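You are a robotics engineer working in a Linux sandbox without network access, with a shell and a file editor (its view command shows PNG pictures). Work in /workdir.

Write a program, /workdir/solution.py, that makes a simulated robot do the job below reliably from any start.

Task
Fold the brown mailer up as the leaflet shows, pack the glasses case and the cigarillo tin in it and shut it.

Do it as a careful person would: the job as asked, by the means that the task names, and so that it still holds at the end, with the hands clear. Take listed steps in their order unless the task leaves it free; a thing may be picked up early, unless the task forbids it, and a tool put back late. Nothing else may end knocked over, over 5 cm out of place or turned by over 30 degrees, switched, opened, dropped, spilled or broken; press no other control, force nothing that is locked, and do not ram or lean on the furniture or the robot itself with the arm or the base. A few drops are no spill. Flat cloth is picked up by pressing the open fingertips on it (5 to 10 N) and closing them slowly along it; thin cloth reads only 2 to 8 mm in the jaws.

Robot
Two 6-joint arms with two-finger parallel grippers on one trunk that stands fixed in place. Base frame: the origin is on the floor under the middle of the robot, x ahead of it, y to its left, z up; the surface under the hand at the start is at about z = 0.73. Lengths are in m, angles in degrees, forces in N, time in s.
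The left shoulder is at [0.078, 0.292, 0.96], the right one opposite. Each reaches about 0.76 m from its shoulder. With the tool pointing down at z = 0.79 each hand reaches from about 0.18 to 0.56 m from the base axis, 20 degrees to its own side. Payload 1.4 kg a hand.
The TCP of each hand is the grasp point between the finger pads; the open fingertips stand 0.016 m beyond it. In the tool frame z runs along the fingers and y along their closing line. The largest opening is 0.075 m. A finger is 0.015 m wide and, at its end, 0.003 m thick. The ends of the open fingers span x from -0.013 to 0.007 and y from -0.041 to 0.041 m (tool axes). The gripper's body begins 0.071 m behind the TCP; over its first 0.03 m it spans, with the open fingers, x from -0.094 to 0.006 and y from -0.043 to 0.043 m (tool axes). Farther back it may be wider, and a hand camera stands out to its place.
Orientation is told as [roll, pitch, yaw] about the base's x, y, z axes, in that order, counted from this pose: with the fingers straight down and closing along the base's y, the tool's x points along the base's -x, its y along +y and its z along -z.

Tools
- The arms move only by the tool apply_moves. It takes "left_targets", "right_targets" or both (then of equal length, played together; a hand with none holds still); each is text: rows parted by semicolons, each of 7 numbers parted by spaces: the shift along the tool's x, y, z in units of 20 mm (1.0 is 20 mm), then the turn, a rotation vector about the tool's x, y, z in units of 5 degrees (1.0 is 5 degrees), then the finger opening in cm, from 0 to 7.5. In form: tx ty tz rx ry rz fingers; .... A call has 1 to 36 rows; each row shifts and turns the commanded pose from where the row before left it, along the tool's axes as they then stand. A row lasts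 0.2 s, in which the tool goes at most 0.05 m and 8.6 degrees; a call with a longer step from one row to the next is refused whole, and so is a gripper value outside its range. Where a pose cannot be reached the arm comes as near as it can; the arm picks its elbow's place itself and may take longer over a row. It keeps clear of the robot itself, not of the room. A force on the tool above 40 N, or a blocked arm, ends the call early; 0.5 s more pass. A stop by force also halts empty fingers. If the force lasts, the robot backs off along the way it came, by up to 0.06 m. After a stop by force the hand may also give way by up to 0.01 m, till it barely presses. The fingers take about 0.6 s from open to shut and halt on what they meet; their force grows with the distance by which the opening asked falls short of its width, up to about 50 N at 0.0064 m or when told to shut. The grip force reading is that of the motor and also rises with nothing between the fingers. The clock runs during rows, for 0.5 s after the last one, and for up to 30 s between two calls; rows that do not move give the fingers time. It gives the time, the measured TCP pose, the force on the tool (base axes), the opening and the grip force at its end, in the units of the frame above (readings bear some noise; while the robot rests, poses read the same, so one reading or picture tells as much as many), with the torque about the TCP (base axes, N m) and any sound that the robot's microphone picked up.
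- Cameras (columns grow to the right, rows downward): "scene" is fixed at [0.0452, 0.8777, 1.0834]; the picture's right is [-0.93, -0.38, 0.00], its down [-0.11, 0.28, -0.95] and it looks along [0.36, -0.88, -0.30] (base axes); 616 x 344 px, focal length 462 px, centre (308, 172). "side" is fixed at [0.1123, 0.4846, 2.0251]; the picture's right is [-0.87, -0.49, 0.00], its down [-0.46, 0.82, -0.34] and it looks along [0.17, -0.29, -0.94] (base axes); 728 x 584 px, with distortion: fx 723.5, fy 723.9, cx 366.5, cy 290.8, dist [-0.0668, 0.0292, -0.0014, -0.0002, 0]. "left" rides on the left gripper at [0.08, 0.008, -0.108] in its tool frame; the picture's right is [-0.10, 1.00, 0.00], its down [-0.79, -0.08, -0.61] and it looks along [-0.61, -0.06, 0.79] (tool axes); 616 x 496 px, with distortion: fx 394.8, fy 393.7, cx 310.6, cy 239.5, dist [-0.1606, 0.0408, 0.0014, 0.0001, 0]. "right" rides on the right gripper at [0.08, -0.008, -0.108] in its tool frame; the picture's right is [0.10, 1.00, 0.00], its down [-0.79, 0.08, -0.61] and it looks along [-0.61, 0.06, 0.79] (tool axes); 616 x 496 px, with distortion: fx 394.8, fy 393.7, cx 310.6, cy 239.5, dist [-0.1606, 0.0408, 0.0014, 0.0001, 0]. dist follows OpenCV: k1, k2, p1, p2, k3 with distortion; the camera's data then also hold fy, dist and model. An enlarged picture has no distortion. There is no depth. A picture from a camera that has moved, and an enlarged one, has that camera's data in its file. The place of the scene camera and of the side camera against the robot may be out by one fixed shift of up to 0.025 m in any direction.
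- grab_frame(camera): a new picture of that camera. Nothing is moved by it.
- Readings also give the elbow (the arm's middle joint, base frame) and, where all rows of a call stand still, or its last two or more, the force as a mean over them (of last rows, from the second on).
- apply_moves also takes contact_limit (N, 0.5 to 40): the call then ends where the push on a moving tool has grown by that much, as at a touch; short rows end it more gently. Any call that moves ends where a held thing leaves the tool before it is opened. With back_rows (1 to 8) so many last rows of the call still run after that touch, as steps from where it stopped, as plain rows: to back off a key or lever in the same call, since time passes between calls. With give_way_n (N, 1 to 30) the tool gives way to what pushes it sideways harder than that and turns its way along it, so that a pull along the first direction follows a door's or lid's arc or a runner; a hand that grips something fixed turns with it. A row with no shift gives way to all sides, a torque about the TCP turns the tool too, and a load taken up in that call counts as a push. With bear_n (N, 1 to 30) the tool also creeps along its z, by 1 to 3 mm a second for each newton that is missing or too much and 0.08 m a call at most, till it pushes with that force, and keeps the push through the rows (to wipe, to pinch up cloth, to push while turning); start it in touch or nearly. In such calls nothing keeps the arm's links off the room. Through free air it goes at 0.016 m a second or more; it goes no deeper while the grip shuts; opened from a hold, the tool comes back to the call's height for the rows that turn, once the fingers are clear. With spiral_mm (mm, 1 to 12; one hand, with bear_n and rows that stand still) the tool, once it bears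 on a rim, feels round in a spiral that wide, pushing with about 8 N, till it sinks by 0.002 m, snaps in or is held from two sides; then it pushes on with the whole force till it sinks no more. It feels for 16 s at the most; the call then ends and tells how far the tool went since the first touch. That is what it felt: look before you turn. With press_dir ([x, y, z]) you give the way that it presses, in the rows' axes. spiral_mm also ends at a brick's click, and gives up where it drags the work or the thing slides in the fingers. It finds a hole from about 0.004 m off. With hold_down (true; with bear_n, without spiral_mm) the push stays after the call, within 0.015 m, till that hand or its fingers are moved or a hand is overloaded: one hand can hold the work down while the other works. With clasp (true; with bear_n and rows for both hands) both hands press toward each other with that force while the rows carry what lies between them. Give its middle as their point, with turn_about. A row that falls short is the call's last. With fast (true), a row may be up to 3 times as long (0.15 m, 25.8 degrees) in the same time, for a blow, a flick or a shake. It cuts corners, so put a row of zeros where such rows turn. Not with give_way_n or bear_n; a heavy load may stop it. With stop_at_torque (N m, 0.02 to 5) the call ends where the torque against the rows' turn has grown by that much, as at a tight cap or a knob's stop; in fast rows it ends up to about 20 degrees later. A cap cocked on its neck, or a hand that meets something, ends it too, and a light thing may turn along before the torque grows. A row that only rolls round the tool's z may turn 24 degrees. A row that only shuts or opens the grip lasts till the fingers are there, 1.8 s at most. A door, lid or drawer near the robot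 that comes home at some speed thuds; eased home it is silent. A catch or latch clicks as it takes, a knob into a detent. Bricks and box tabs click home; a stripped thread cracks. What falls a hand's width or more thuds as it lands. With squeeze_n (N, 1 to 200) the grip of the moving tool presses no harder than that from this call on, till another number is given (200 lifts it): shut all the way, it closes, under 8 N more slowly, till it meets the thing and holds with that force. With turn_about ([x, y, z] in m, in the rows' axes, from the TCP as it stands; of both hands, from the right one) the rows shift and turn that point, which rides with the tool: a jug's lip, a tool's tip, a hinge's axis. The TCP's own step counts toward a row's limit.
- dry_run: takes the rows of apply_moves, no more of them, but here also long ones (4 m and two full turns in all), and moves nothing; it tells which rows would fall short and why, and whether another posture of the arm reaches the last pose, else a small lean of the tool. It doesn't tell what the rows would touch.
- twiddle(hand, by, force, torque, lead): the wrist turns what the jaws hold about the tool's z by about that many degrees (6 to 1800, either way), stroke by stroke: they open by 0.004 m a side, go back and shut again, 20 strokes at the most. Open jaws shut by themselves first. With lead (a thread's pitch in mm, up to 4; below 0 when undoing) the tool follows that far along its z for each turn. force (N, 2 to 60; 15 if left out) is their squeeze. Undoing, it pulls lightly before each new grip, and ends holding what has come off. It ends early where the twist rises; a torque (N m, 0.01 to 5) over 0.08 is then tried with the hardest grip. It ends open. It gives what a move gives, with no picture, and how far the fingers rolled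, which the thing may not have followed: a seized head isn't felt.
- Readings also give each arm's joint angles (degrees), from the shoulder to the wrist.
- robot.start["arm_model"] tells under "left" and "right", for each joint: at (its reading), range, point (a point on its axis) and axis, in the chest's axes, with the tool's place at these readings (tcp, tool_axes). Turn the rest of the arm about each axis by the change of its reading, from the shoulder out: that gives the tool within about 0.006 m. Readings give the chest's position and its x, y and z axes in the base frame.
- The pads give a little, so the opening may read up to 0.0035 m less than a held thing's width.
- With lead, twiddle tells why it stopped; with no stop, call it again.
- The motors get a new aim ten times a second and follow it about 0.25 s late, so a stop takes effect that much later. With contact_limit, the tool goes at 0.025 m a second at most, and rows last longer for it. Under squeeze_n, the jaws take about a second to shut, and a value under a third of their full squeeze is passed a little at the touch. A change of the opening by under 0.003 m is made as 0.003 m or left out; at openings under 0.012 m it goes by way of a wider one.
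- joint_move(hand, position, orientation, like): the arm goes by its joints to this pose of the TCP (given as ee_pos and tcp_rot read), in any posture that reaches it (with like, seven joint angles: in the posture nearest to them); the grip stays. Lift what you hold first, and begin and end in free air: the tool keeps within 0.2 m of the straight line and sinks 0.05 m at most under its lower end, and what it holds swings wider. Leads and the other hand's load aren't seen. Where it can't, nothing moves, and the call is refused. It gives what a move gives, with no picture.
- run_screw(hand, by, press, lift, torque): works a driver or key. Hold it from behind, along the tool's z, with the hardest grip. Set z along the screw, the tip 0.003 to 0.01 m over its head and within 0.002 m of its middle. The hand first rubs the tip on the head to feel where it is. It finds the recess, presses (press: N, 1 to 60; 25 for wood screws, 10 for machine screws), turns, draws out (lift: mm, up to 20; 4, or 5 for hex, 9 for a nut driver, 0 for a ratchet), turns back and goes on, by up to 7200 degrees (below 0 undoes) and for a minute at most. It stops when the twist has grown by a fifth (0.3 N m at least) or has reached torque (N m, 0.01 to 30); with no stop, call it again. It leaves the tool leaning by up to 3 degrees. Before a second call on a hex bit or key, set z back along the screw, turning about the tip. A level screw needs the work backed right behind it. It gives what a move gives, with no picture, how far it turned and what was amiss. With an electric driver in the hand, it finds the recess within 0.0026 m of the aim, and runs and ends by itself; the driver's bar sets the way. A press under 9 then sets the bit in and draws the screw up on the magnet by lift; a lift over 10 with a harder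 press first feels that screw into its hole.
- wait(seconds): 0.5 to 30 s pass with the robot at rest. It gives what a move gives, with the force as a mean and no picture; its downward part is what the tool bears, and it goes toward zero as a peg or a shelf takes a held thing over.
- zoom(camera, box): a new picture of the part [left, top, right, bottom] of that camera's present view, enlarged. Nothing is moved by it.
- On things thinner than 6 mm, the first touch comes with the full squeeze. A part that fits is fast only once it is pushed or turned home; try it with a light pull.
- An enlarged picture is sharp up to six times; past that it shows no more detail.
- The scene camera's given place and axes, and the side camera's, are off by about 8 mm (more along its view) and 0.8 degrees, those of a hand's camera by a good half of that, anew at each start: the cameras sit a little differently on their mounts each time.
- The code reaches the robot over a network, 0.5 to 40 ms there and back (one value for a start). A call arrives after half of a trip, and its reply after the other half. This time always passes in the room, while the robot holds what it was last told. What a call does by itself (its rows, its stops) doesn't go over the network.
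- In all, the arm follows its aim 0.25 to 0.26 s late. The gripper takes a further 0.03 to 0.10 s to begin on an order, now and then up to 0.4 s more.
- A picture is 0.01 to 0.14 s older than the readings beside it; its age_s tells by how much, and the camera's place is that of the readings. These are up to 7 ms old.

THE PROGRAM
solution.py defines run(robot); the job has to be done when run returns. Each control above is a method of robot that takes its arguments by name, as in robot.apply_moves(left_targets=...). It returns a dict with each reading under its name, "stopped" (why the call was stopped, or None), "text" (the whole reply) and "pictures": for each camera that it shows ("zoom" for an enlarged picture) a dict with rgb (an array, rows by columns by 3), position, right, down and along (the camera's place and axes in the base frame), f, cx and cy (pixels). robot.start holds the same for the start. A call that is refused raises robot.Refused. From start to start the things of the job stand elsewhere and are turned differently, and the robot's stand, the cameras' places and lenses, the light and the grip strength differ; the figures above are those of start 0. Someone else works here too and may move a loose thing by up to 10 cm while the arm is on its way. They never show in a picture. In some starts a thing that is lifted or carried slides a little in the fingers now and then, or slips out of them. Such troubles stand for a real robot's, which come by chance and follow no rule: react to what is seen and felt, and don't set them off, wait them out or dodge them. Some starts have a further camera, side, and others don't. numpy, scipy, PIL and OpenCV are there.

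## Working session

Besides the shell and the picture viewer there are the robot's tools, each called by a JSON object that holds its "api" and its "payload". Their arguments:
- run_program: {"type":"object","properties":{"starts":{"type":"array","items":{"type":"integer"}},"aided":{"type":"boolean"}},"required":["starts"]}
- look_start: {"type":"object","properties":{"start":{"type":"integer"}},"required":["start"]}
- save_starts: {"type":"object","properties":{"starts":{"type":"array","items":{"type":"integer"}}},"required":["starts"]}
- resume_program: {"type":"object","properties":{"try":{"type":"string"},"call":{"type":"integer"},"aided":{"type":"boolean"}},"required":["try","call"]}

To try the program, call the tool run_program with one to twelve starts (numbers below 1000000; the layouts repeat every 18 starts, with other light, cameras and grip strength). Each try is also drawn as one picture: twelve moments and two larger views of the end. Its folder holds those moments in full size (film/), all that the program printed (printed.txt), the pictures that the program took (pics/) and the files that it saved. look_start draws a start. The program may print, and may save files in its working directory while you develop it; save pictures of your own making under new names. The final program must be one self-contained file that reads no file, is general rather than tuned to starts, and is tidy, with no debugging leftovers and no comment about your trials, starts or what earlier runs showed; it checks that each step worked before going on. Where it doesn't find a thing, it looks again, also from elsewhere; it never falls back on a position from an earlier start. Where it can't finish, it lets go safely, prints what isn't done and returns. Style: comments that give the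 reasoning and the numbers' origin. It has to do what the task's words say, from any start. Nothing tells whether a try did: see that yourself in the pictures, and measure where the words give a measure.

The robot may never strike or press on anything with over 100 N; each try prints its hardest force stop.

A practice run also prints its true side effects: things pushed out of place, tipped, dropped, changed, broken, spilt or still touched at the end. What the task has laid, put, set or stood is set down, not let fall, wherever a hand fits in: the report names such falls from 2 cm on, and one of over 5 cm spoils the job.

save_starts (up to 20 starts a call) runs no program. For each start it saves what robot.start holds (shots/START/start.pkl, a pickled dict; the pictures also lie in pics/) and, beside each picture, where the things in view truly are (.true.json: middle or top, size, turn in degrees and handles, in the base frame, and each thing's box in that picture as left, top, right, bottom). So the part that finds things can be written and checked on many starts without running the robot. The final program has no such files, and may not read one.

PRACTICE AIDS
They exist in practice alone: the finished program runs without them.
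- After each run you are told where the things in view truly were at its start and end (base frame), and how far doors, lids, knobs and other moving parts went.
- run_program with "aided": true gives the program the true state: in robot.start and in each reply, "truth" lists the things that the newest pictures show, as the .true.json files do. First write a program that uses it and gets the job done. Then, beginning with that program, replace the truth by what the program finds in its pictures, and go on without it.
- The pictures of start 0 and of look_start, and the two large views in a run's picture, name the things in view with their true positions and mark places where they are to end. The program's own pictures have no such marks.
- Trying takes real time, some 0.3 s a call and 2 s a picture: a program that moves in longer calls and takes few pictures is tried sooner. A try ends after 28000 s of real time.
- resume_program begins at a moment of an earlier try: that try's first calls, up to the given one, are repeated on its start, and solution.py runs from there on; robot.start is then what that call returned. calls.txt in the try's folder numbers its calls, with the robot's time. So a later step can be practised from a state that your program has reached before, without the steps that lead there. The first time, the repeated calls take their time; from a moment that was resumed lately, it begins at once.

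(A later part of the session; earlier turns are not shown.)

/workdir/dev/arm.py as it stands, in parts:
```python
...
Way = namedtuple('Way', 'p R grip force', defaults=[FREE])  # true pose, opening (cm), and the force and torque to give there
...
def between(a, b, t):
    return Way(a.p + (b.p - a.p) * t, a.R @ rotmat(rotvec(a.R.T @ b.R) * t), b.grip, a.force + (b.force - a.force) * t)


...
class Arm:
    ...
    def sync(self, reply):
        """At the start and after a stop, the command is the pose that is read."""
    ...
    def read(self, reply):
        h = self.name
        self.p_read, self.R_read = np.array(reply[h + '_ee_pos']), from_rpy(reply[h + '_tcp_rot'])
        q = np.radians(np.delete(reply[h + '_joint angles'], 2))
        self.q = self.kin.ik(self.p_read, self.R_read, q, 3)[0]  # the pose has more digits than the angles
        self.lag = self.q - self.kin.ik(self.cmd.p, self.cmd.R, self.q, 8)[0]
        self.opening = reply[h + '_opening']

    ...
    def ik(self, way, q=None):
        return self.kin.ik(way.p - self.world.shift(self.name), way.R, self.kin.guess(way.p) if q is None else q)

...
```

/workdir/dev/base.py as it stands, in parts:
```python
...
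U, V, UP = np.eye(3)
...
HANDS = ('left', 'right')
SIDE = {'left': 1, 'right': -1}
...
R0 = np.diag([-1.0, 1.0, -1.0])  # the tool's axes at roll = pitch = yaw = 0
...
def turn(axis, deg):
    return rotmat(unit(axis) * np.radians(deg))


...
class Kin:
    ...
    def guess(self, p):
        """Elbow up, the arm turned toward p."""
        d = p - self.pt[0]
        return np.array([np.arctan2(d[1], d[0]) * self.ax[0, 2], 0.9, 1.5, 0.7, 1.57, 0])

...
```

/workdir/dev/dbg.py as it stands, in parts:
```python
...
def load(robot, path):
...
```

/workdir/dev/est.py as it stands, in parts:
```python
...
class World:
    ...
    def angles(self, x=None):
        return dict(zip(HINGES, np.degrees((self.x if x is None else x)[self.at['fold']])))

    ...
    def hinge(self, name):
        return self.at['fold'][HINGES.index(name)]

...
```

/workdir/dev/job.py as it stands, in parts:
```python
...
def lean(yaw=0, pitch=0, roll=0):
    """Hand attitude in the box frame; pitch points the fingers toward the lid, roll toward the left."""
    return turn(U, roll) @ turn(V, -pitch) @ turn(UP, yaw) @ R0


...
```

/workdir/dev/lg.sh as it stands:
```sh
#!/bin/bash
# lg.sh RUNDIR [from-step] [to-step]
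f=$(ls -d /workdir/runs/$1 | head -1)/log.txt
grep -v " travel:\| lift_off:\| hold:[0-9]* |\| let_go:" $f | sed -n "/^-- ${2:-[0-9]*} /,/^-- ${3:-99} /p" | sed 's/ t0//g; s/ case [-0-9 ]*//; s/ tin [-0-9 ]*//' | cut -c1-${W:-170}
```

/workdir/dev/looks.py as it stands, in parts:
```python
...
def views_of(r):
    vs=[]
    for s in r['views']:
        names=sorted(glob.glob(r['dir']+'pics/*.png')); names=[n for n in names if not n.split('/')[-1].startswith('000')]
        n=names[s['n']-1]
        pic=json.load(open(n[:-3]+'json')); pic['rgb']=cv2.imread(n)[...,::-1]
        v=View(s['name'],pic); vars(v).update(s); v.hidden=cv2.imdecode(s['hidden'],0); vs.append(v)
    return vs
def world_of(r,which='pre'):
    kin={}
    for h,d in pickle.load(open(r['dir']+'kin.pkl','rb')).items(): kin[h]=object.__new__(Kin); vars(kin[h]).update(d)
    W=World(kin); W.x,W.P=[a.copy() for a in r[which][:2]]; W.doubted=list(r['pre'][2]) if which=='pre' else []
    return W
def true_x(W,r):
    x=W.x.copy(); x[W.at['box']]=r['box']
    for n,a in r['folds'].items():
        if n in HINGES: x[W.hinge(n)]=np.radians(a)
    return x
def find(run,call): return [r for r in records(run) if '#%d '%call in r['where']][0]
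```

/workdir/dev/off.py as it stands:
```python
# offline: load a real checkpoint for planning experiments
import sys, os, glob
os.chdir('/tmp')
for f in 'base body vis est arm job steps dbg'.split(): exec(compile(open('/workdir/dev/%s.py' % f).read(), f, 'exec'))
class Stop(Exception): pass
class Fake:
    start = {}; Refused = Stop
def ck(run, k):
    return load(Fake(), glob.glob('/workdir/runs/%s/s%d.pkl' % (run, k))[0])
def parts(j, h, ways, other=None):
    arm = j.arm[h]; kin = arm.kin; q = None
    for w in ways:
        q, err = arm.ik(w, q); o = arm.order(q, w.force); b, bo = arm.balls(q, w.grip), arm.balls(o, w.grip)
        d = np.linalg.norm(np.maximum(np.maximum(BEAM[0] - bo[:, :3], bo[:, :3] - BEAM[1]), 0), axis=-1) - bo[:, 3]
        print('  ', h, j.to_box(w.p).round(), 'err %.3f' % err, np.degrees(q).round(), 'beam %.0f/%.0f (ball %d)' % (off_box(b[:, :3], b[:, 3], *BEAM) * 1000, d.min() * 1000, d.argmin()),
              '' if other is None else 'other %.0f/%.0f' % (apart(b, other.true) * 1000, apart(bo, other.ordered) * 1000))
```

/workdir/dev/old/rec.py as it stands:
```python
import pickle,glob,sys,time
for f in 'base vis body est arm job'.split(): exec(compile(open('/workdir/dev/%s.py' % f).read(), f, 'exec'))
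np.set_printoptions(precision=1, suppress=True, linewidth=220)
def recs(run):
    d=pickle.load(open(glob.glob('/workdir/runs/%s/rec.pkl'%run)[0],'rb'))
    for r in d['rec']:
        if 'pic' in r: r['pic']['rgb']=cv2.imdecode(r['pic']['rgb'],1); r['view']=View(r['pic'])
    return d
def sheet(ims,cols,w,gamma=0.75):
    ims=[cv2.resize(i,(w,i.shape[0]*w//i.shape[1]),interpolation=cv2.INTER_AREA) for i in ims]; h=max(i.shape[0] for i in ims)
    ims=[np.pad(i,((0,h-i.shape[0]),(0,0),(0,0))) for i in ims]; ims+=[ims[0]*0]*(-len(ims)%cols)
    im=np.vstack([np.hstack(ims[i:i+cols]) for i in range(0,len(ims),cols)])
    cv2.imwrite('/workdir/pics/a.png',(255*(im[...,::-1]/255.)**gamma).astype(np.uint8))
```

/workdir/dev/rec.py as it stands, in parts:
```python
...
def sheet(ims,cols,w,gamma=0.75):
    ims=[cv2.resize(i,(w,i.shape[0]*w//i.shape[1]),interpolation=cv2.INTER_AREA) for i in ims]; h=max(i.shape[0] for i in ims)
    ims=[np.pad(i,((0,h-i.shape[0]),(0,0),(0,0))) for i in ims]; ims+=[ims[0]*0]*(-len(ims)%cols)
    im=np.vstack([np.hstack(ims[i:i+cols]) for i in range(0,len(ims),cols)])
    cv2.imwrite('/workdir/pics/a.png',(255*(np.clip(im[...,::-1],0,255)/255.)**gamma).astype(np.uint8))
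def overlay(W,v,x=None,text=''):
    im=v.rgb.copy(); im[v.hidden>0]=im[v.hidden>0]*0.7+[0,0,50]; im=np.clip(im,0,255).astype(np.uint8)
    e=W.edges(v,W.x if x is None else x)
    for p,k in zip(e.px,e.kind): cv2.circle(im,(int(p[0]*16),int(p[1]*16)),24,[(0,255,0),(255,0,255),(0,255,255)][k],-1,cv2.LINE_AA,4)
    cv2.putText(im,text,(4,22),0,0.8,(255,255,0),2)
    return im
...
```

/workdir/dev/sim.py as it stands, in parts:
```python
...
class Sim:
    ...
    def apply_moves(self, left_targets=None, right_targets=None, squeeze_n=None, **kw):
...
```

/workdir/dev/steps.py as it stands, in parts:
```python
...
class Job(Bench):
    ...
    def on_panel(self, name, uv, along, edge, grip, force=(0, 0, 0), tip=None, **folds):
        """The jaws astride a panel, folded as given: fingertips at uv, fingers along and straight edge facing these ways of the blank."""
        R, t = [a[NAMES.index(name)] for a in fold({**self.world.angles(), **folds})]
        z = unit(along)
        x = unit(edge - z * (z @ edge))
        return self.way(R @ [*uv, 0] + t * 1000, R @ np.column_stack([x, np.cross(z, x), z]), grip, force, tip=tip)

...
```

```bash
cd /workdir && for r in 054_start2 054_start5 054_start8 054_start13 049_start16; do echo "== $r"; W=150 dev/lg.sh $r 9 11 | grep "roll:\|TROUBLE" | grep -v LOOK | sed 's/^[0-9. ]*#//; s/fear[LR]=[0-9]* //; s/bear[LR]=[0-9]* //'; done
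```

```text
== 054_start2
281 roll:1540 | outerR=90 bearR=90 innerR=62 topR=98 box 377 173 1 | r [16 -81 30] e[-12 6 -3] g25 F[-4 0 8]
282 roll:1543 | innerR=105 topR=75 box 380 171 4 | r [24 -91 31] e[-8 3 -4] g9 F[1 4 -3]
283 roll:1547 | innerR=99 topR=81 box 381 171 4 | r [28 -91 25] e[-4 4 7] g9 F[-3 0 11]
284 roll:1547 | innerR=97 topR=83 | r [28 -90 25] e[-4 5 7] g9 F[-3 -2 17]
304 roll:1540 | outerL=90 topL=99 innerL=61 box 382 170 3 | l [15 85 25] e[-13 -2 -8] g26 F[-8 1 13]
305 roll:1543 | topL=74 innerL=106 topR=84 box 385 169 2 | l [20 93 26] e[-12 -2 -9] g9 F[-3 -1 0]
306 roll:1547 | topL=88 innerL=92 | l [26 93 20] e[-6 -2 2] g9 F[-11 -1 24]
307 roll:1547 | topL=90 innerL=90 | l [27 93 20] e[-4 -2 2] g9 F[-7 0 30]
== 054_start5
270 roll:1540 | outerR=90 topR=95 innerR=66 box 380 176 0 | r [17 -82 28] e[-12 6 -5] g25 F[-4 0 7]
271 roll:1543 | topR=70 innerR=110 box 384 174 2 | r [23 -91 29] e[-9 4 -6] g9 F[2 5 -3]
272 roll:1547 |  | r [23 -91 30] e[-8 4 12] g9 F[-6 -3 12]
273 roll:1547 |  | r [24 -89 30] e[-8 6 12] g9 F[-8 -4 19]
274 roll:1543 | topR=72 innerR=108 | r [23 -91 24] e[-9 3 -11] g9 F[0 2 -2]
275 roll:1547 |  box 384 174 3 | r [23 -91 24] e[-8 4 6] g9 F[-5 -1 12]
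276 roll:1547 |  | r [24 -90 25] e[-8 5 7] g9 F[-4 -2 19]
277 roll:1543 | topR=90 innerR=91 box 384 173 2 t1 | r [23 -93 23] e[-9 2 -12] g9 F[1 3 0]
278 roll:1547 |  box 384 173 3 | r [23 -92 22] e[-9 3 4] g9 F[-3 -1 10]
279 roll:1547 |  | r [24 -91 23] e[-8 4 4] g9 F[-5 -2 18]
299 roll:1540 | outerL=90 topL=95 innerL=67 box 385 172 2 | l [14 84 24] e[-15 -3 -9] g25 F[-6 2 14]
300 roll:1543 | topL=72 innerL=108 box 389 172 1 | l [20 92 24] e[-12 -3 -11] g9 F[-2 -1 -3]
301 roll:1547 | topL=90 innerL=90 box 389 171 0 | l [26 92 20] e[-6 -3 2] g10 F[-13 1 28]
302 roll:1547 |  | l [26 91 20] e[-6 -3 1] g10 F[-13 0 34]
== 054_start8
278 roll:1540 | innerR=62 topR=99 outerR=90 box 375 179 4 | r [19 -81 29] e[-10 6 -4] g25 F[-4 -1 7]
279 roll:1543 | innerR=110 topR=69 box 378 177 6 | r [25 -91 31] e[-6 4 -4] g10 F[1 4 -3]
280 roll:1547 |  box 379 177 6 | r [28 -90 29] e[-3 5 11] g10 F[-5 -2 10]
281 roll:1547 | innerR=92 topR=88 | r [30 -89 24] e[-2 6 6] g10 F[-3 0 17]
301 roll:1540 | innerL=64 topL=97 outerL=89 | l [12 83 24] e[-17 -5 -9] g25 F[-7 2 12]
302 roll:1543 | innerL=107 topL=74 box 383 174 6 | l [17 90 25] e[-15 -4 -10] g9 F[-3 -3 1]
303 roll:1547 | innerL=91 topL=90 | l [22 90 20] e[-10 -5 2] g10 F[-14 2 32]
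304 roll:1547 |  | l [21 90 18] e[-11 -5 0] g10 F[-12 2 35]
== 054_start13
307 roll:1540 | innerR=68 topR=93 outerR=90 box 372 179 3 | r [17 -80 28] e[-11 7 -5] g24 F[-4 -1 11]
308 roll:1543 | innerR=103 topR=77 outerL=27 box 375 178 5 | r [24 -89 26] e[-8 6 -9] g9 F[1 4 -3]
309 roll:1547 | innerR=100 topR=81 | r [27 -89 24] e[-5 6 6] g9 F[-6 -2 12]
310 roll:1547 | innerR=96 topR=84 | r [27 -87 24] e[-5 8 6] g9 F[-4 -1 19]
331 roll:1540 | outerL=90 topL=98 innerL=62 box 375 176 5 | l [12 86 26] e[-17 -1 -6] g25 F[-8 2 12]
332 roll:1543 | topL=73 innerL=107 box 378 176 4 | l [16 94 27] e[-15 -1 -8] g9 F[-4 0 -1]
333 roll:1547 | topL=80 innerL=100 box 384 177 2 | l [30 93 26] e[-2 -2 8] g9 F[-14 1 22]
334 roll:1547 |  | l [31 93 26] e[-1 -2 8] g9 F[-14 1 25]
336 TROUBLE left hand out of reach, approached as far as the arm can: row 4 (row 4: the arm would meet
338 TROUBLE left hand out of reach, approached as far as the arm can: row 1 (row 1: the arm would meet
340 TROUBLE left hand out of reach, approached as far as the arm can: row 1 (row 1: the arm would meet
== 049_start16
285 roll:1505 | innerR=61 topR=99 outerR=90 box 382 176 4 | r [19 -84 25] e[-9 3 -8] g28 F[-1 0 3]
286 roll:1508 | innerR=109 topR=71 box 385 177 6 | r [26 -92 26] e[-6 3 -9] g9 F[2 6 -3]
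287 roll:1511 | innerR=100 topR=80 | r [27 -92 23] e[-5 3 5] g9 F[-5 -1 9]
307 roll:1505 | innerL=63 topL=97 outerL=90 box 385 176 6 | l [13 86 24] e[-16 -2 -9] g26 F[-7 1 14]
308 roll:1508 | innerL=110 topL=71 front=87 back=87 box 390 174 6 | l [17 91 25] e[0 0 0] g9 F[0 2 0]
308 TROUBLE stopped in row 2 (right hand): the force on the tool passed its limit at 40 N (the reading
325 roll:1505 | innerL=65 topL=56 box 395 150 4 | l [44 107 54] e[15 19 21] g23 F[-7 8 18]
326 roll:1508 | topL=54 | l [39 97 43] e[8 2 8] g0 F[3 2 0]
327 roll:1511 |  | l [46 103 40] e[14 8 22] g0 F[-8 8 22]
328 roll:1511 |  | l [48 107 37] e[16 12 19] g0 F[-4 8 22]
329 roll:1508 |  | l [31 103 36] e[-1 8 1] g0 F[2 2 -1]
330 roll:1511 | topL=58 | l [40 109 33] e[9 14 15] g0 F[-8 8 22]
331 roll:1511 | topL=60 | l [41 110 34] e[10 15 16] g0 F[-7 8 25]
332 roll:1508 | topL=54 | l [28 104 34] e[-4 9 -1] g0 F[2 1 -1]
333 roll:1511 | topL=60 | l [37 111 31] e[5 16 13] g0 F[-7 10 20]
334 roll:1511 | topL=54 | l [38 111 31] e[6 16 13] g0 F[-8 9 26]
339 TROUBLE the tabs did not click
356 roll:1505 | innerL=90 topL=77 outerL=90 | l [9 86 21] e[-20 -1 -12] g23 F[-1 1 3]
357 roll:1508 | innerL=110 topL=70 box 390 141 6 | l [11 93 20] e[-21 -2 -15] g8 F[0 -2 -7]
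358 roll:1511 | innerL=90 topL=90 back=88 | l [14 93 17] e[-18 -2 -1] g9 F[-12 2 27]
```

```bash
cd /workdir && python3 - <<'E'
import glob,cv2,numpy as np
exec(open('/workdir/dev/looks.py').read())
ims=[]
for c in (271,280):
    r=find('054_start3',c); print(r['folds']); ims+=[v.rgb for v in views_of(r)[-3:]]
sheet(ims,3,420)
E
```

```text
{'fearL': 84.9, 'innerL': 3.5, 'topL': 40.2, 'outerL': 23.0, 'front': 87.3, 'bearL': 88.8, 'innerR': 4.5, 'topR': 51.9, 'outerR': 46.6, 'fearR': 85.6, 'bearR': 87.2, 'back': 87.7, 'wingL': 0.0, 'lid': -0.1, 'flap': 0.0, 'wingR': 0.0}
{'fearL': 84.9, 'innerL': 3.5, 'topL': 40.2, 'outerL': 23.0, 'front': 87.3, 'bearL': 89.7, 'innerR': 48.6, 'topR': 56.3, 'outerR': 50.5, 'fearR': 85.6, 'bearR': 87.2, 'back': 87.6, 'wingL': 0.0, 'lid': -0.1, 'flap': 0.0, 'wingR': 0.0}
```

View /workdir/pics/a.png

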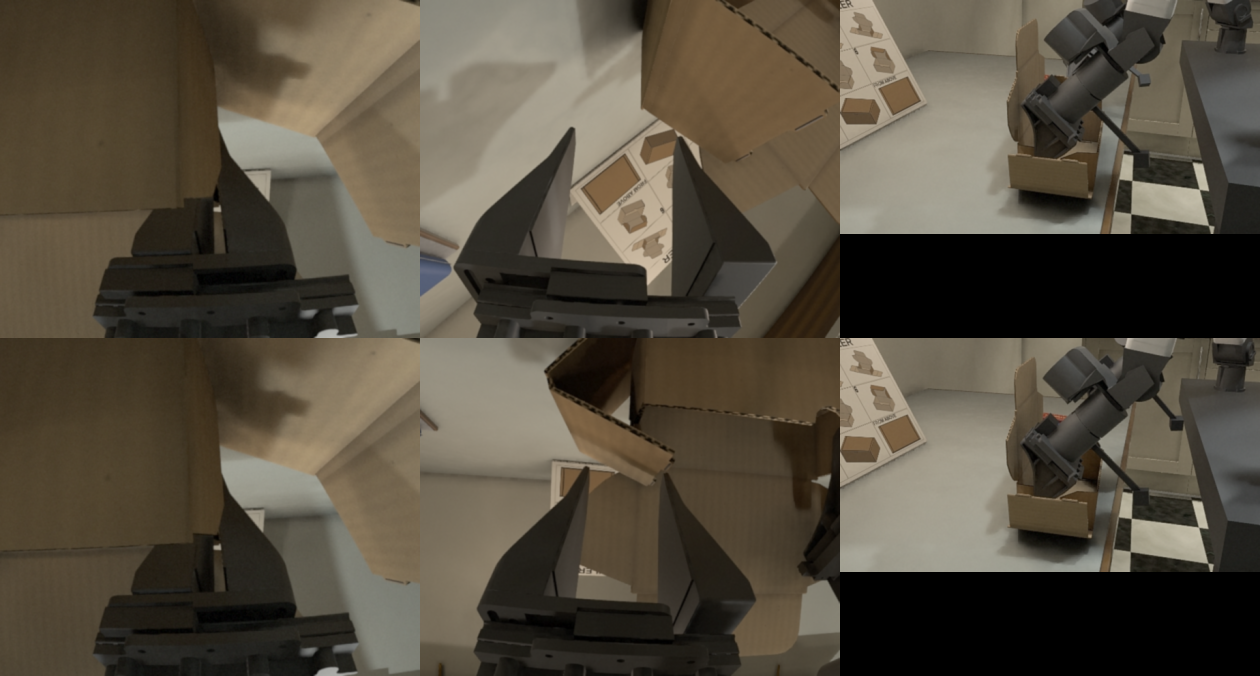

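```bash
cd /workdir/dev && cat > /tmp/l4.py <<'E'
exec(open('/workdir/dev/looks.py').read())
r=find(sys.argv[1],int(sys.argv[2])); W=world_of(r,'post'); vs=views_of(r)[-3:]
print({n:(round(a),round(r['folds'].get(n,0))) for n,a in W.angles().items() if abs(a)>2}, (W.pose-r['box'])*[1000,1000,57], np.degrees(np.sqrt(np.diag(W.P)[W.hinge('front')])))
sheet([overlay(W,v,x) for x in (W.x,true_x(W,r)) for v in vs],3,500)
E
python3 /tmp/l4.py 054_start9 103; sed -n '/^class Kin/,/^def /p' base.py | tail -42; grep -A8 "^-- 3" ../runs/054_start9/log.txt >/dev/null; W=150 ./lg.sh 054_start9 3 4 | grep "front=" | cut -c1-140
```

```text
{'front': (93, 87), 'fearL': (-13, -10), 'bearL': (89, 89), 'fearR': (-12, -12)} [-1.1  2.5 -0.5] 0.45838422415109564

    def __init__(self, model, chest):
        k = [0, 1, 3, 4, 5, 6]
        self.at = np.radians(np.array(model['at'])[k])
        self.lim = np.radians(np.array(model['range'])[k])
        self.pt = np.array(model['point'])[k] + chest
        self.ax = np.array([unit(model['axis'][i]) for i in k])
        self.p0 = np.array(model['tcp']) + chest
        u, _, vt = np.linalg.svd(np.array(model['tool_axes']).T)
        self.R0 = u @ vt

    def fk(self, q):
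        """The tool's place and axes, and a point on and the direction of each joint's axis."""
        R, t, pts, axs = np.eye(3), np.zeros(3), [], []
        for i in range(6):
            pts.append(R @ self.pt[i] + t)
            axs.append(R @ self.ax[i])
            Ri = rotmat(self.ax[i] * (q[i] - self.at[i]))
            R, t = R @ Ri, t + R @ (self.pt[i] - Ri @ self.pt[i])
        return R @ self.p0 + t, R @ self.R0, np.array(pts), np.array(axs)

    def jac(self, q):
        p, R, pts, axs = self.fk(q)
        return p, R, np.vstack([np.cross(axs, p - pts).T, axs.T])

    def guess(self, p):
        """Elbow up, the arm turned toward p."""
        d = p - self.pt[0]
        return np.array([np.arctan2(d[1], d[0]) * self.ax[0, 2], 0.9, 1.5, 0.7, 1.57, 0])

    def ik(self, p, R, q, rounds=40):
        """Joint angles near q for this pose, and what is left of the error (a radian counts as 0.2 m)."""
        weight = np.array([1, 1, 1, 0.2, 0.2, 0.2])
        for _ in range(rounds):
            pc, Rc, J = self.jac(q)
            e = np.r_[p - pc, rotvec(R @ Rc.T)] * weight
            if np.linalg.norm(e) < 3e-5:
                break
            J = J * weight[:, None]
            dq = np.linalg.solve(J.T @ J + 1e-5 * np.eye(6), J.T @ e)
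            q = np.clip(q + dq * min(1, 0.4 / np.abs(dq).max()), *self.lim.T)
        return q, np.linalg.norm(e)
122.3 #83 raise_edge:1323 | front=46 | l [-71 21 56] e[-5 -1 -4] g75 F[-8 1 0] r [27 -1 7] e[-1 -3 1] g0 F[3 -4 20]
124.1 #84 raise_edge:1324 | front=18 | l [-101 19 48] e[-2 -3 0] g75 F[1 -1 0] r [28 -1 7] e[0 -3 1] g0 F[1 -3 21]
137.5 #91 crease_flat:1372 | front=146 fearR=-26 fearL=-21 box 379 236 2 | l [10 23 38] e[-6 1 8] g50 F[-10 3 19] r [29 0 7] e[0 -3 1] g0 F[
140.5 #92 crease_flat:1374 | front=83 fearR=-10 fearL=-8 | l [-35 20 104] e[2 -2 1] g50 F[0 -1 -1] r [29 0 7] e[0 -3 1] g0 F[0 -3 22]
155.7 #99 crease_flat:1372 | front=147 fearR=-28 fearL=-23 | l [17 19 42] e[1 -3 11] g50 F[-8 2 19] r [30 1 9] e[2 -1 3] g0 F[1 -5 21]
158.7 #100 crease_flat:1374 | front=87 fearR=-12 fearL=-10 | l [-32 20 106] e[5 -1 3] g50 F[0 -1 -1] r [29 0 7] e[0 -3 1] g0 F[2 -2 21]
```

View /workdir/pics/a.png

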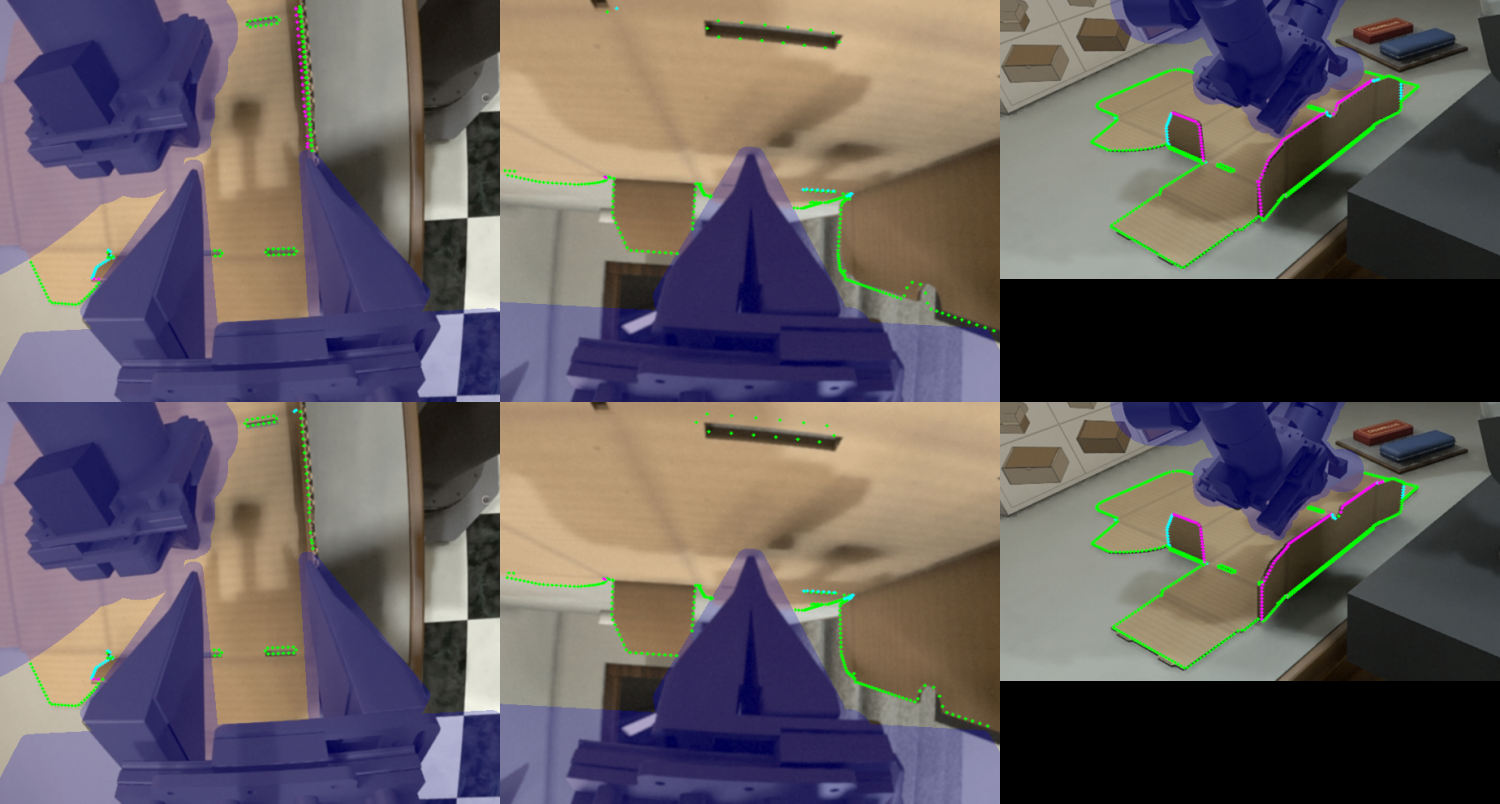

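```bash
cd /workdir/dev && cat > /tmp/o3.py <<'E'
exec(open('/workdir/dev/off.py').read())
j=ck('054_start9',7); h='right'; s=-1; name='fearR'; print(np.degrees(j.arm[h].kin.lim).round().tolist())
def at(o, deg, grip=0, wall=85):
    return j.on_panel(name, (-98, s * 130), turn(UP, s * o[0]) @ U, -s * V, grip, **{'front': wall, name: deg})
for wall in (85,91): parts(j,h,[at((15,49),d,0,wall) for d in (49,65,81,97,113,129,153)])
E
python3 /tmp/o3.py
```

```text
[[-148.0, 173.0], [-88.0, 118.0], [2.0, 175.0], [-88.0, 88.0], [2.0, 178.0], [-118.0, 118.0]]
   right [ -38. -118.   59.] err 0.000 [ 56.  64.  51.  64. 109.  96.] beam 76/73 (ball 42) 
   right [ -32. -110.   60.] err 0.000 [ 56.  65.  49.  61. 109.  79.] beam 64/59 (ball 42) 
   right [ -30. -100.   60.] err 0.000 [ 56.  66.  46.  58. 107.  62.] beam 58/51 (ball 42) 
   right [-30. -91.  60.] err 0.000 [ 57.  68.  43.  56. 105.  46.] beam 58/49 (ball 42) 
   right [-32. -81.  60.] err 0.000 [ 57.  70.  40.  55. 102.  31.] beam 65/53 (ball 42) 
   right [-37. -73.  59.] err 0.000 [58. 71. 38. 54. 99. 16.] beam 77/63 (ball 42) 
   right [-48. -64.  58.] err 0.000 [60. 71. 37. 54. 93. -6.] beam 87/88 (ball 42) 
   right [ -32. -118.   57.] err 0.000 [ 53.  71.  36.  74. 104.  93.] beam 87/88 (ball 42) 
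   right [ -27. -110.   56.] err 0.000 [ 54.  74.  31.  72. 104.  77.] beam 79/74 (ball 42) 
   right [ -24. -100.   56.] err 0.000 [ 54.  78.  24.  72. 102.  61.] beam 71/66 (ball 42) 
   right [-24. -91.  56.] err 0.001 [ 55.  85.  10.  76. 100.  45.] beam 52/54 (ball 58) 
   right [-26. -81.  56.] err 0.004 [55. 90.  2. 78. 97. 30.] beam 38/40 (ball 58) 
   right [-31. -73.  57.] err 0.006 [56. 92.  2. 79. 93. 16.] beam 32/34 (ball 58) 
   right [-42. -64.  57.] err 0.007 [58. 91.  2. 77. 87. -6.] beam 34/36 (ball 58) 
```

```bash
cd /workdir/dev
cat > /tmp/e30.py <<'E'
def run(robot):
    job = load(robot, '/workdir/runs/054_start11/s3.pkl')
    r = robot.start
    for a in job.arm.values(): a.sync(r)
    h = 'left'; arm = job.arm[h]
    def row(d, g=7.5):
        return ' '.join('%.4f' % x for x in [*(arm.cmd.R.T @ np.array(d) / 0.02), 0, 0, 0, g])
    print(np.degrees(arm.q), arm.p_read)
    for d in ([0, 0, -0.01], [0, 0, -0.025], [0.01, 0, -0.025], [0.02, 0, -0.025], [0, -0.02, -0.025], [0, 0.02, -0.025]):
        print(d, robot.dry_run(left_targets=row(d))['text'][:330])
    # resync test on the pressing right hand
    g = 'right'
    def show(r): print({k: np.round(v, 3).tolist() for k, v in r.items() if k in ('time_s', 'right_ee_pos', 'right_tcp_rot', 'right_ft_force', 'right_opening')}, r['text'][:100] if r.get('stopped') else '')
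    np.set_printoptions(precision=3)
    show(r)
    try:
        r = robot.joint_move(hand=g, position=r[g + '_ee_pos'], orientation=r[g + '_tcp_rot'], like=r[g + '_joint angles']); show(r); print(r['text'][:300])
    except robot.Refused as e: print('refused', e)
    r = robot.apply_moves(left_targets=row([0, 0, -0.025]) + ';' + row([0, 0, 0.025]) + ';' + row([0, 0, 0.025])); print(r['text'][:420]); print(r['left_ee_pos'])
    try:
        r = robot.joint_move(hand=h, position=r[h + '_ee_pos'], orientation=r[h + '_tcp_rot'], like=r[h + '_joint angles']); print(r['time_s'], r['left_ee_pos'])
    except robot.Refused as e: print('refused', e)
E
./mk.sh base.py body.py vis.py est.py arm.py job.py steps.py dbg.py /tmp/e30.py
```

```text
(no output)
```

{"api": "resume_program", "payload": {"try": "054_start11", "call": 74}}

```text
start 11: the program ran to its end; ended at 113 s after 9 calls; force stops 0; side effects: parcel is still touched; picture: runs/055_start11/film.png
truly, at the start (base frame, m): brown mailer middle [0.306, 0.027, 0.731], turned -104.0 degrees; glasses case middle [0.404, -0.417, 0.748], turned -29.0 degrees; brown mailer inside top [0.31, 0.026, 0.733], turned -104.0 degrees; cigarillo tin middle [0.446, -0.34, 0.747], turned -29.0 degrees; grey parts board middle [0.424, -0.38, 0.734], turned -29.0 degrees; brown mailer front wall middle [0.216, 0.049, 0.731], turned to 0.0 degrees (shut 90.0, open 0.0); brown mailer back wall middle [0.397, 0.005, 0.731], turned to -0.0 degrees (shut 90.0, open 0.0); brown mailer right inner wall middle [0.258, -0.174, 0.731], turned to 0.0 degrees (shut 90.0, open 0.0); brown mailer left outer wall middle [0.338, 0.156, 0.731], turned to -0.0 degrees (shut 90.0, open 0.0); brown mailer left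 front ear middle [0.246, 0.166, 0.731], turned to -0.0 degrees (shut 90.0, open 0.0); brown mailer right outer wall middle [0.275, -0.102, 0.731], turned to -0.0 degrees (shut 90.0, open 0.0); brown mailer right front ear middle [0.189, -0.069, 0.731], turned to -0.0 degrees (shut 90.0, open 0.0); brown mailer right back ear middle [0.367, -0.113, 0.731], turned to 0.0 degrees (shut 90.0, open 0.0); brown mailer right wall top middle [0.266, -0.138, 0.731], turned to 0.0 degrees (shut 90.0, open 0.0); brown mailer left wall top middle [0.347, 0.192, 0.731], turned to 0.0 degrees (shut 90.0, open 0.0); brown mailer left back ear middle [0.424, 0.123, 0.731], turned to 0.0 degrees (shut 90.0, open 0.0)
truly, at the end (base frame, m): brown mailer middle [0.335, 0.21, 0.731], turned -98.0 degrees; glasses case middle [0.404, -0.417, 0.748], turned -29.0 degrees; brown mailer inside top [0.339, 0.21, 0.733], turned -98.0 degrees; cigarillo tin middle [0.446, -0.34, 0.747], turned -29.0 degrees; brown mailer back wall middle [0.427, 0.197, 0.731], turned to -0.0 degrees (shut 90.0, open 0.0); brown mailer front wall middle [0.243, 0.223, 0.732], turned to 0.1 degrees (shut 90.0, open 0.0); brown mailer left front ear middle [0.261, 0.343, 0.732], turned to 0.0 degrees (shut 90.0, open 0.0); brown mailer right outer wall middle [0.316, 0.079, 0.732], turned to 0.3 degrees (shut 90.0, open 0.0); brown mailer right back ear middle [0.408, 0.077, 0.732], turned to 0.3 degrees (shut 90.0, open 0.0); brown mailer left back ear middle [0.439, 0.294, 0.758], turned to 85.4 degrees (shut 90.0, open 0.0); brown mailer left outer wall middle [0.353, 0.341, 0.732], turned to 0.0 degrees (shut 90.0, open 0.0); brown mailer right wall top middle [0.311, 0.042, 0.732], turned to -0.0 degrees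 (shut 90.0, open 0.0); brown mailer lid middle [0.517, 0.184, 0.732], turned to 0.1 degrees (shut 90.0, open 0.0); brown mailer right front ear middle [0.227, 0.103, 0.732], turned to 0.2 degrees (shut 90.0, open 0.0); brown mailer left wall top middle [0.358, 0.378, 0.732], turned to -0.0 degrees (shut 90.0, open 0.0); brown mailer right lid wing middle [0.502, 0.073, 0.732], turned to 0.3 degrees (shut 90.0, open 0.0)
truly, parts that move: brown mailer front wall turns from 90 (shut) to 0 (open) degrees: 0 at the start, 0 to 0.1 on the way, 0.1 at the end; brown mailer back wall turns from 90 (shut) to 0 (open) degrees: -0 at the start, -0.3 to 0.2 on the way, -0 at the end; brown mailer right inner wall turns from 90 (shut) to 0 (open) degrees: 0 at the start, 0 to 0 on the way, 0 at the end; brown mailer left outer wall turns from 90 (shut) to 0 (open) degrees: -0 at the start, -0 to -0 on the way, 0 at the end; brown mailer left front ear turns from 90 (shut) to 0 (open) degrees: -0 at the start, -0 to -0 on the way, 0 at the end; brown mailer right outer wall turns from 90 (shut) to 0 (open) degrees: -0 at the start, -0 to 0.3 on the way, 0.3 at the end; brown mailer right front ear turns from 90 (shut) to 0 (open) degrees: -0 at the start, -0 to 0.2 on the way, 0.2 at the end; brown mailer right back ear turns from 90 (shut) to 0 (open) degrees: 0 at the start, 0 to 0.3 on the way, 0.3 at the end
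[-26.7  17.4 155.   14.3  61.5  50.5] [0.2 0.3 0.8]
[0, 0, -0.01] every row is in reach
[0, 0, -0.025] every row is in reach
[0.01, 0, -0.025] every row is in reach
[0.02, 0, -0.025] every row is in reach
[0, -0.02, -0.025] every row is in reach
[0, 0.02, -0.025] every row is in reach
{'time_s': 110.0, 'right_ee_pos': [0.349, 0.196, 0.749], 'right_tcp_rot': [3.4, -44.9, 78.0], 'right_ft_force': [-0.7, -4.0, 19.8], 'right_opening': 0.0} 
{'time_s': 110.9, 'right_ee_pos': [0.353, 0.199, 0.756], 'right_tcp_rot': [2.9, -46.1, 78.1], 'right_ft_force': [-1.7, -2.7, 4.3], 'right_opening': 0.0} 
time_s: 110.9
left_ee_pos: [0.2346, 0.2654, 0.778]
left_tcp_rot: [-13.7, 26.1, 76.1]
left_ft_force: [1.8, 0.2, -1.9]
left_torque: [0.03, 0.03, -0.02]
left_opening: 0.0749
left_grasp_force: 0.0
left_joint angles: [-26.7, 17.3, 0.0, 155.0, 14.2, 61.4, 50.9]
left_elbow: [0.1482, 0.3441, 1.2121]
right_e
time_s: 112.0
left_ee_pos: [0.2388, 0.2691, 0.8006]
left_tcp_rot: [-15.1, 25.0, 76.1]
left_ft_force: [0.8, -1.5, -1.2]
left_torque: [0.05, -0.01, 0.02]
left_opening: 0.0749
left_grasp_force: 0.0
left_joint angles: [-27.4, 9.6, 0.0, 154.4, 20.7, 61.4, 50.9]
left_elbow: [0.1171, 0.329, 1.2201]
right_ee_pos: [0.3531, 0.199, 0.7564]
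right_tcp_rot: [2.9, -46.2, 78.2]
right_ft_force: [-1.3, -2.8, 1.4]
right_torque: [0.01, 
[0.2388, 0.2691, 0.8006]
112.7 [0.2364, 0.2675, 0.8011]
```

```bash
cd /workdir/dev && cat > /tmp/e31.py <<'E'
def run(robot):
    job = load(robot, '/workdir/runs/054_start11/s3.pkl')
    r = robot.start
    for a in job.arm.values(): a.sync(r)
    rng = np.random.default_rng(0); out = []
    for h in HANDS:
        arm = job.arm[h]; s = SIDE[h]
        r = robot.joint_move(hand=h, position=[0.33, 0.33 * s, 0.95], orientation=[0, 0, 0]); arm.read(r); arm.cmd = Way(np.array([0.33, 0.33 * s, 0.95]), R0, 7.5)
    for h in HANDS:
        arm = job.arm[h]; s = SIDE[h]; kin = arm.kin
        for i in range(70):
            R = turn(V, -rng.uniform(-5, 35)) @ lean(s * rng.choice([90, 90, -90, 0, 0]), 0, -s * rng.uniform(-5, 40))
            a = Way(np.array([0.36, s * rng.uniform(0.1, 0.33), rng.uniform(0.75, 0.86)]), R, 7.5)
            b = a._replace(p=a.p - U * 0.22)
            if kin.ik(a.p, a.R, kin.guess(a.p))[1] > 0.001: continue
            keep = arm.cmd
            rows = [arm.row(a)] + [arm.row(between(a, b, k / 22)) for k in range(1, 23)]; arm.cmd = keep
            t = robot.dry_run(**{h + '_targets': ';'.join(rows)})['text']
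            out.append((h, tuple(a), t))
    pickle.dump(out, open('body.pkl', 'wb'))
    for o in out[:3]: print(o[2][:300])
E
./mk.sh base.py body.py vis.py est.py arm.py job.py steps.py dbg.py /tmp/e31.py
```

```text
(no output)
```

{"api": "run_program", "payload": {"starts": [11], "aided": true}}

```text
start 11: the program ran to its end; ended at 3 s after 141 calls; force stops 0; side effects: none; picture: runs/056_start11/film.png
truly, at the start (base frame, m): brown mailer middle [0.306, 0.027, 0.731], turned -104.0 degrees; glasses case middle [0.404, -0.417, 0.748], turned -29.0 degrees; brown mailer inside top [0.31, 0.026, 0.733], turned -104.0 degrees; cigarillo tin middle [0.446, -0.34, 0.747], turned -29.0 degrees; grey parts board middle [0.424, -0.38, 0.734], turned -29.0 degrees; brown mailer front wall middle [0.216, 0.049, 0.731], turned to 0.0 degrees (shut 90.0, open 0.0); brown mailer back wall middle [0.397, 0.005, 0.731], turned to -0.0 degrees (shut 90.0, open 0.0); brown mailer right inner wall middle [0.258, -0.174, 0.731], turned to 0.0 degrees (shut 90.0, open 0.0); brown mailer left outer wall middle [0.338, 0.156, 0.731], turned to -0.0 degrees (shut 90.0, open 0.0); brown mailer left front ear middle [0.246, 0.166, 0.731], turned to -0.0 degrees (shut 90.0, open 0.0); brown mailer right outer wall middle [0.275, -0.102, 0.731], turned to -0.0 degrees (shut 90.0, open 0.0); brown mailer right front ear middle [0.189, -0.069, 0.731], turned to -0.0 degrees (shut 90.0, open 0.0); brown mailer right back ear middle [0.367, -0.113, 0.731], turned to 0.0 degrees (shut 90.0, open 0.0); brown mailer right wall top middle [0.266, -0.138, 0.731], turned to 0.0 degrees (shut 90.0, open 0.0); brown mailer left wall top middle [0.347,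 0.192, 0.731], turned to 0.0 degrees (shut 90.0, open 0.0); brown mailer left back ear middle [0.424, 0.123, 0.731], turned to 0.0 degrees (shut 90.0, open 0.0)
truly, at the end (base frame, m): brown mailer middle [0.306, 0.027, 0.731], turned -104.0 degrees; glasses case middle [0.404, -0.417, 0.748], turned -29.0 degrees; brown mailer inside top [0.31, 0.026, 0.733], turned -104.0 degrees; cigarillo tin middle [0.446, -0.34, 0.747], turned -29.0 degrees; brown mailer left inner wall middle [0.355, 0.228, 0.731], turned to 0.0 degrees (shut 90.0, open 0.0); grey parts board middle [0.424, -0.38, 0.734], turned -29.0 degrees; brown mailer left wall top middle [0.347, 0.192, 0.731], turned to 0.0 degrees (shut 90.0, open 0.0); brown mailer right inner wall middle [0.258, -0.174, 0.731], turned to 0.0 degrees (shut 90.0, open 0.0); brown mailer left outer wall middle [0.338, 0.156, 0.731], turned to -0.0 degrees (shut 90.0, open 0.0); brown mailer left front ear middle [0.246, 0.166, 0.731], turned to -0.0 degrees (shut 90.0, open 0.0); brown mailer right wall top middle [0.266, -0.138, 0.731], turned to 0.0 degrees (shut 90.0, open 0.0); brown mailer right back ear middle [0.367, -0.113, 0.731], turned to 0.0 degrees (shut 90.0, open 0.0); brown mailer left back ear middle [0.424, 0.123, 0.731], turned to 0.0 degrees (shut 90.0, open 0.0); brown mailer right outer wall middle [0.275, -0.102, 0.731], turned to -0.0 degrees (shut 90.0, open 0.0); brown mailer right lid wing middle [0.459, -0.126, 0.731], turned to 0.0 degrees (shut 90.0, open 0.0); brown mailer right front ear middle [0.189, -0.069, 0.731], turned to -0.0 degrees (shut 90.0, open 0.0)
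truly, parts that move: brown mailer front wall turns from 90 (shut) to 0 (open) degrees: 0 at the start, 0 to 0 on the way, 0 at the end; brown mailer back wall turns from 90 (shut) to 0 (open) degrees: -0 at the start, -0 to -0 on the way, -0 at the end; brown mailer right inner wall turns from 90 (shut) to 0 (open) degrees: 0 at the start, 0 to 0 on the way, 0 at the end; brown mailer left outer wall turns from 90 (shut) to 0 (open) degrees: -0 at the start, -0 to -0 on the way, -0 at the end; brown mailer left front ear turns from 90 (shut) to 0 (open) degrees: -0 at the start, -0 to -0 on the way, -0 at the end; brown mailer right outer wall turns from 90 (shut) to 0 (open) degrees: -0 at the start, -0 to -0 on the way, -0 at the end; brown mailer right front ear turns from 90 (shut) to 0 (open) degrees: -0 at the start, -0 to -0 on the way, -0 at the end; brown mailer right back ear turns from 90 (shut) to 0 (open) degrees: 0 at the start, 0 to 0 on the way, 0 at the end
left hand would fall short: row 14, 15, 16, 17, 18, 19, 20, 21, 22, 23 (row 14: the arm would meet the robot's body; short by 0.005 m and 0.0 degrees; no clear posture reaches the last pose from here)
left hand would fall short: row 13, 14, 15, 16, 17, 18, 19, 20, 21, 22, 23 (row 13: the arm would meet the robot's body; short by 0.011 m and 0.0 degrees; no clear posture reaches the last pose from here)
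left hand would fall short: row 9, 10, 11, 12, 13, 14, 15, 16, 17, 18, 19, 20, 21, 22, 23 (row 9: joint 3 at its end (1 is at the shoulder); short by 0.011 m and 0.0 degrees; no clear posture reaches the last pose from here)
```

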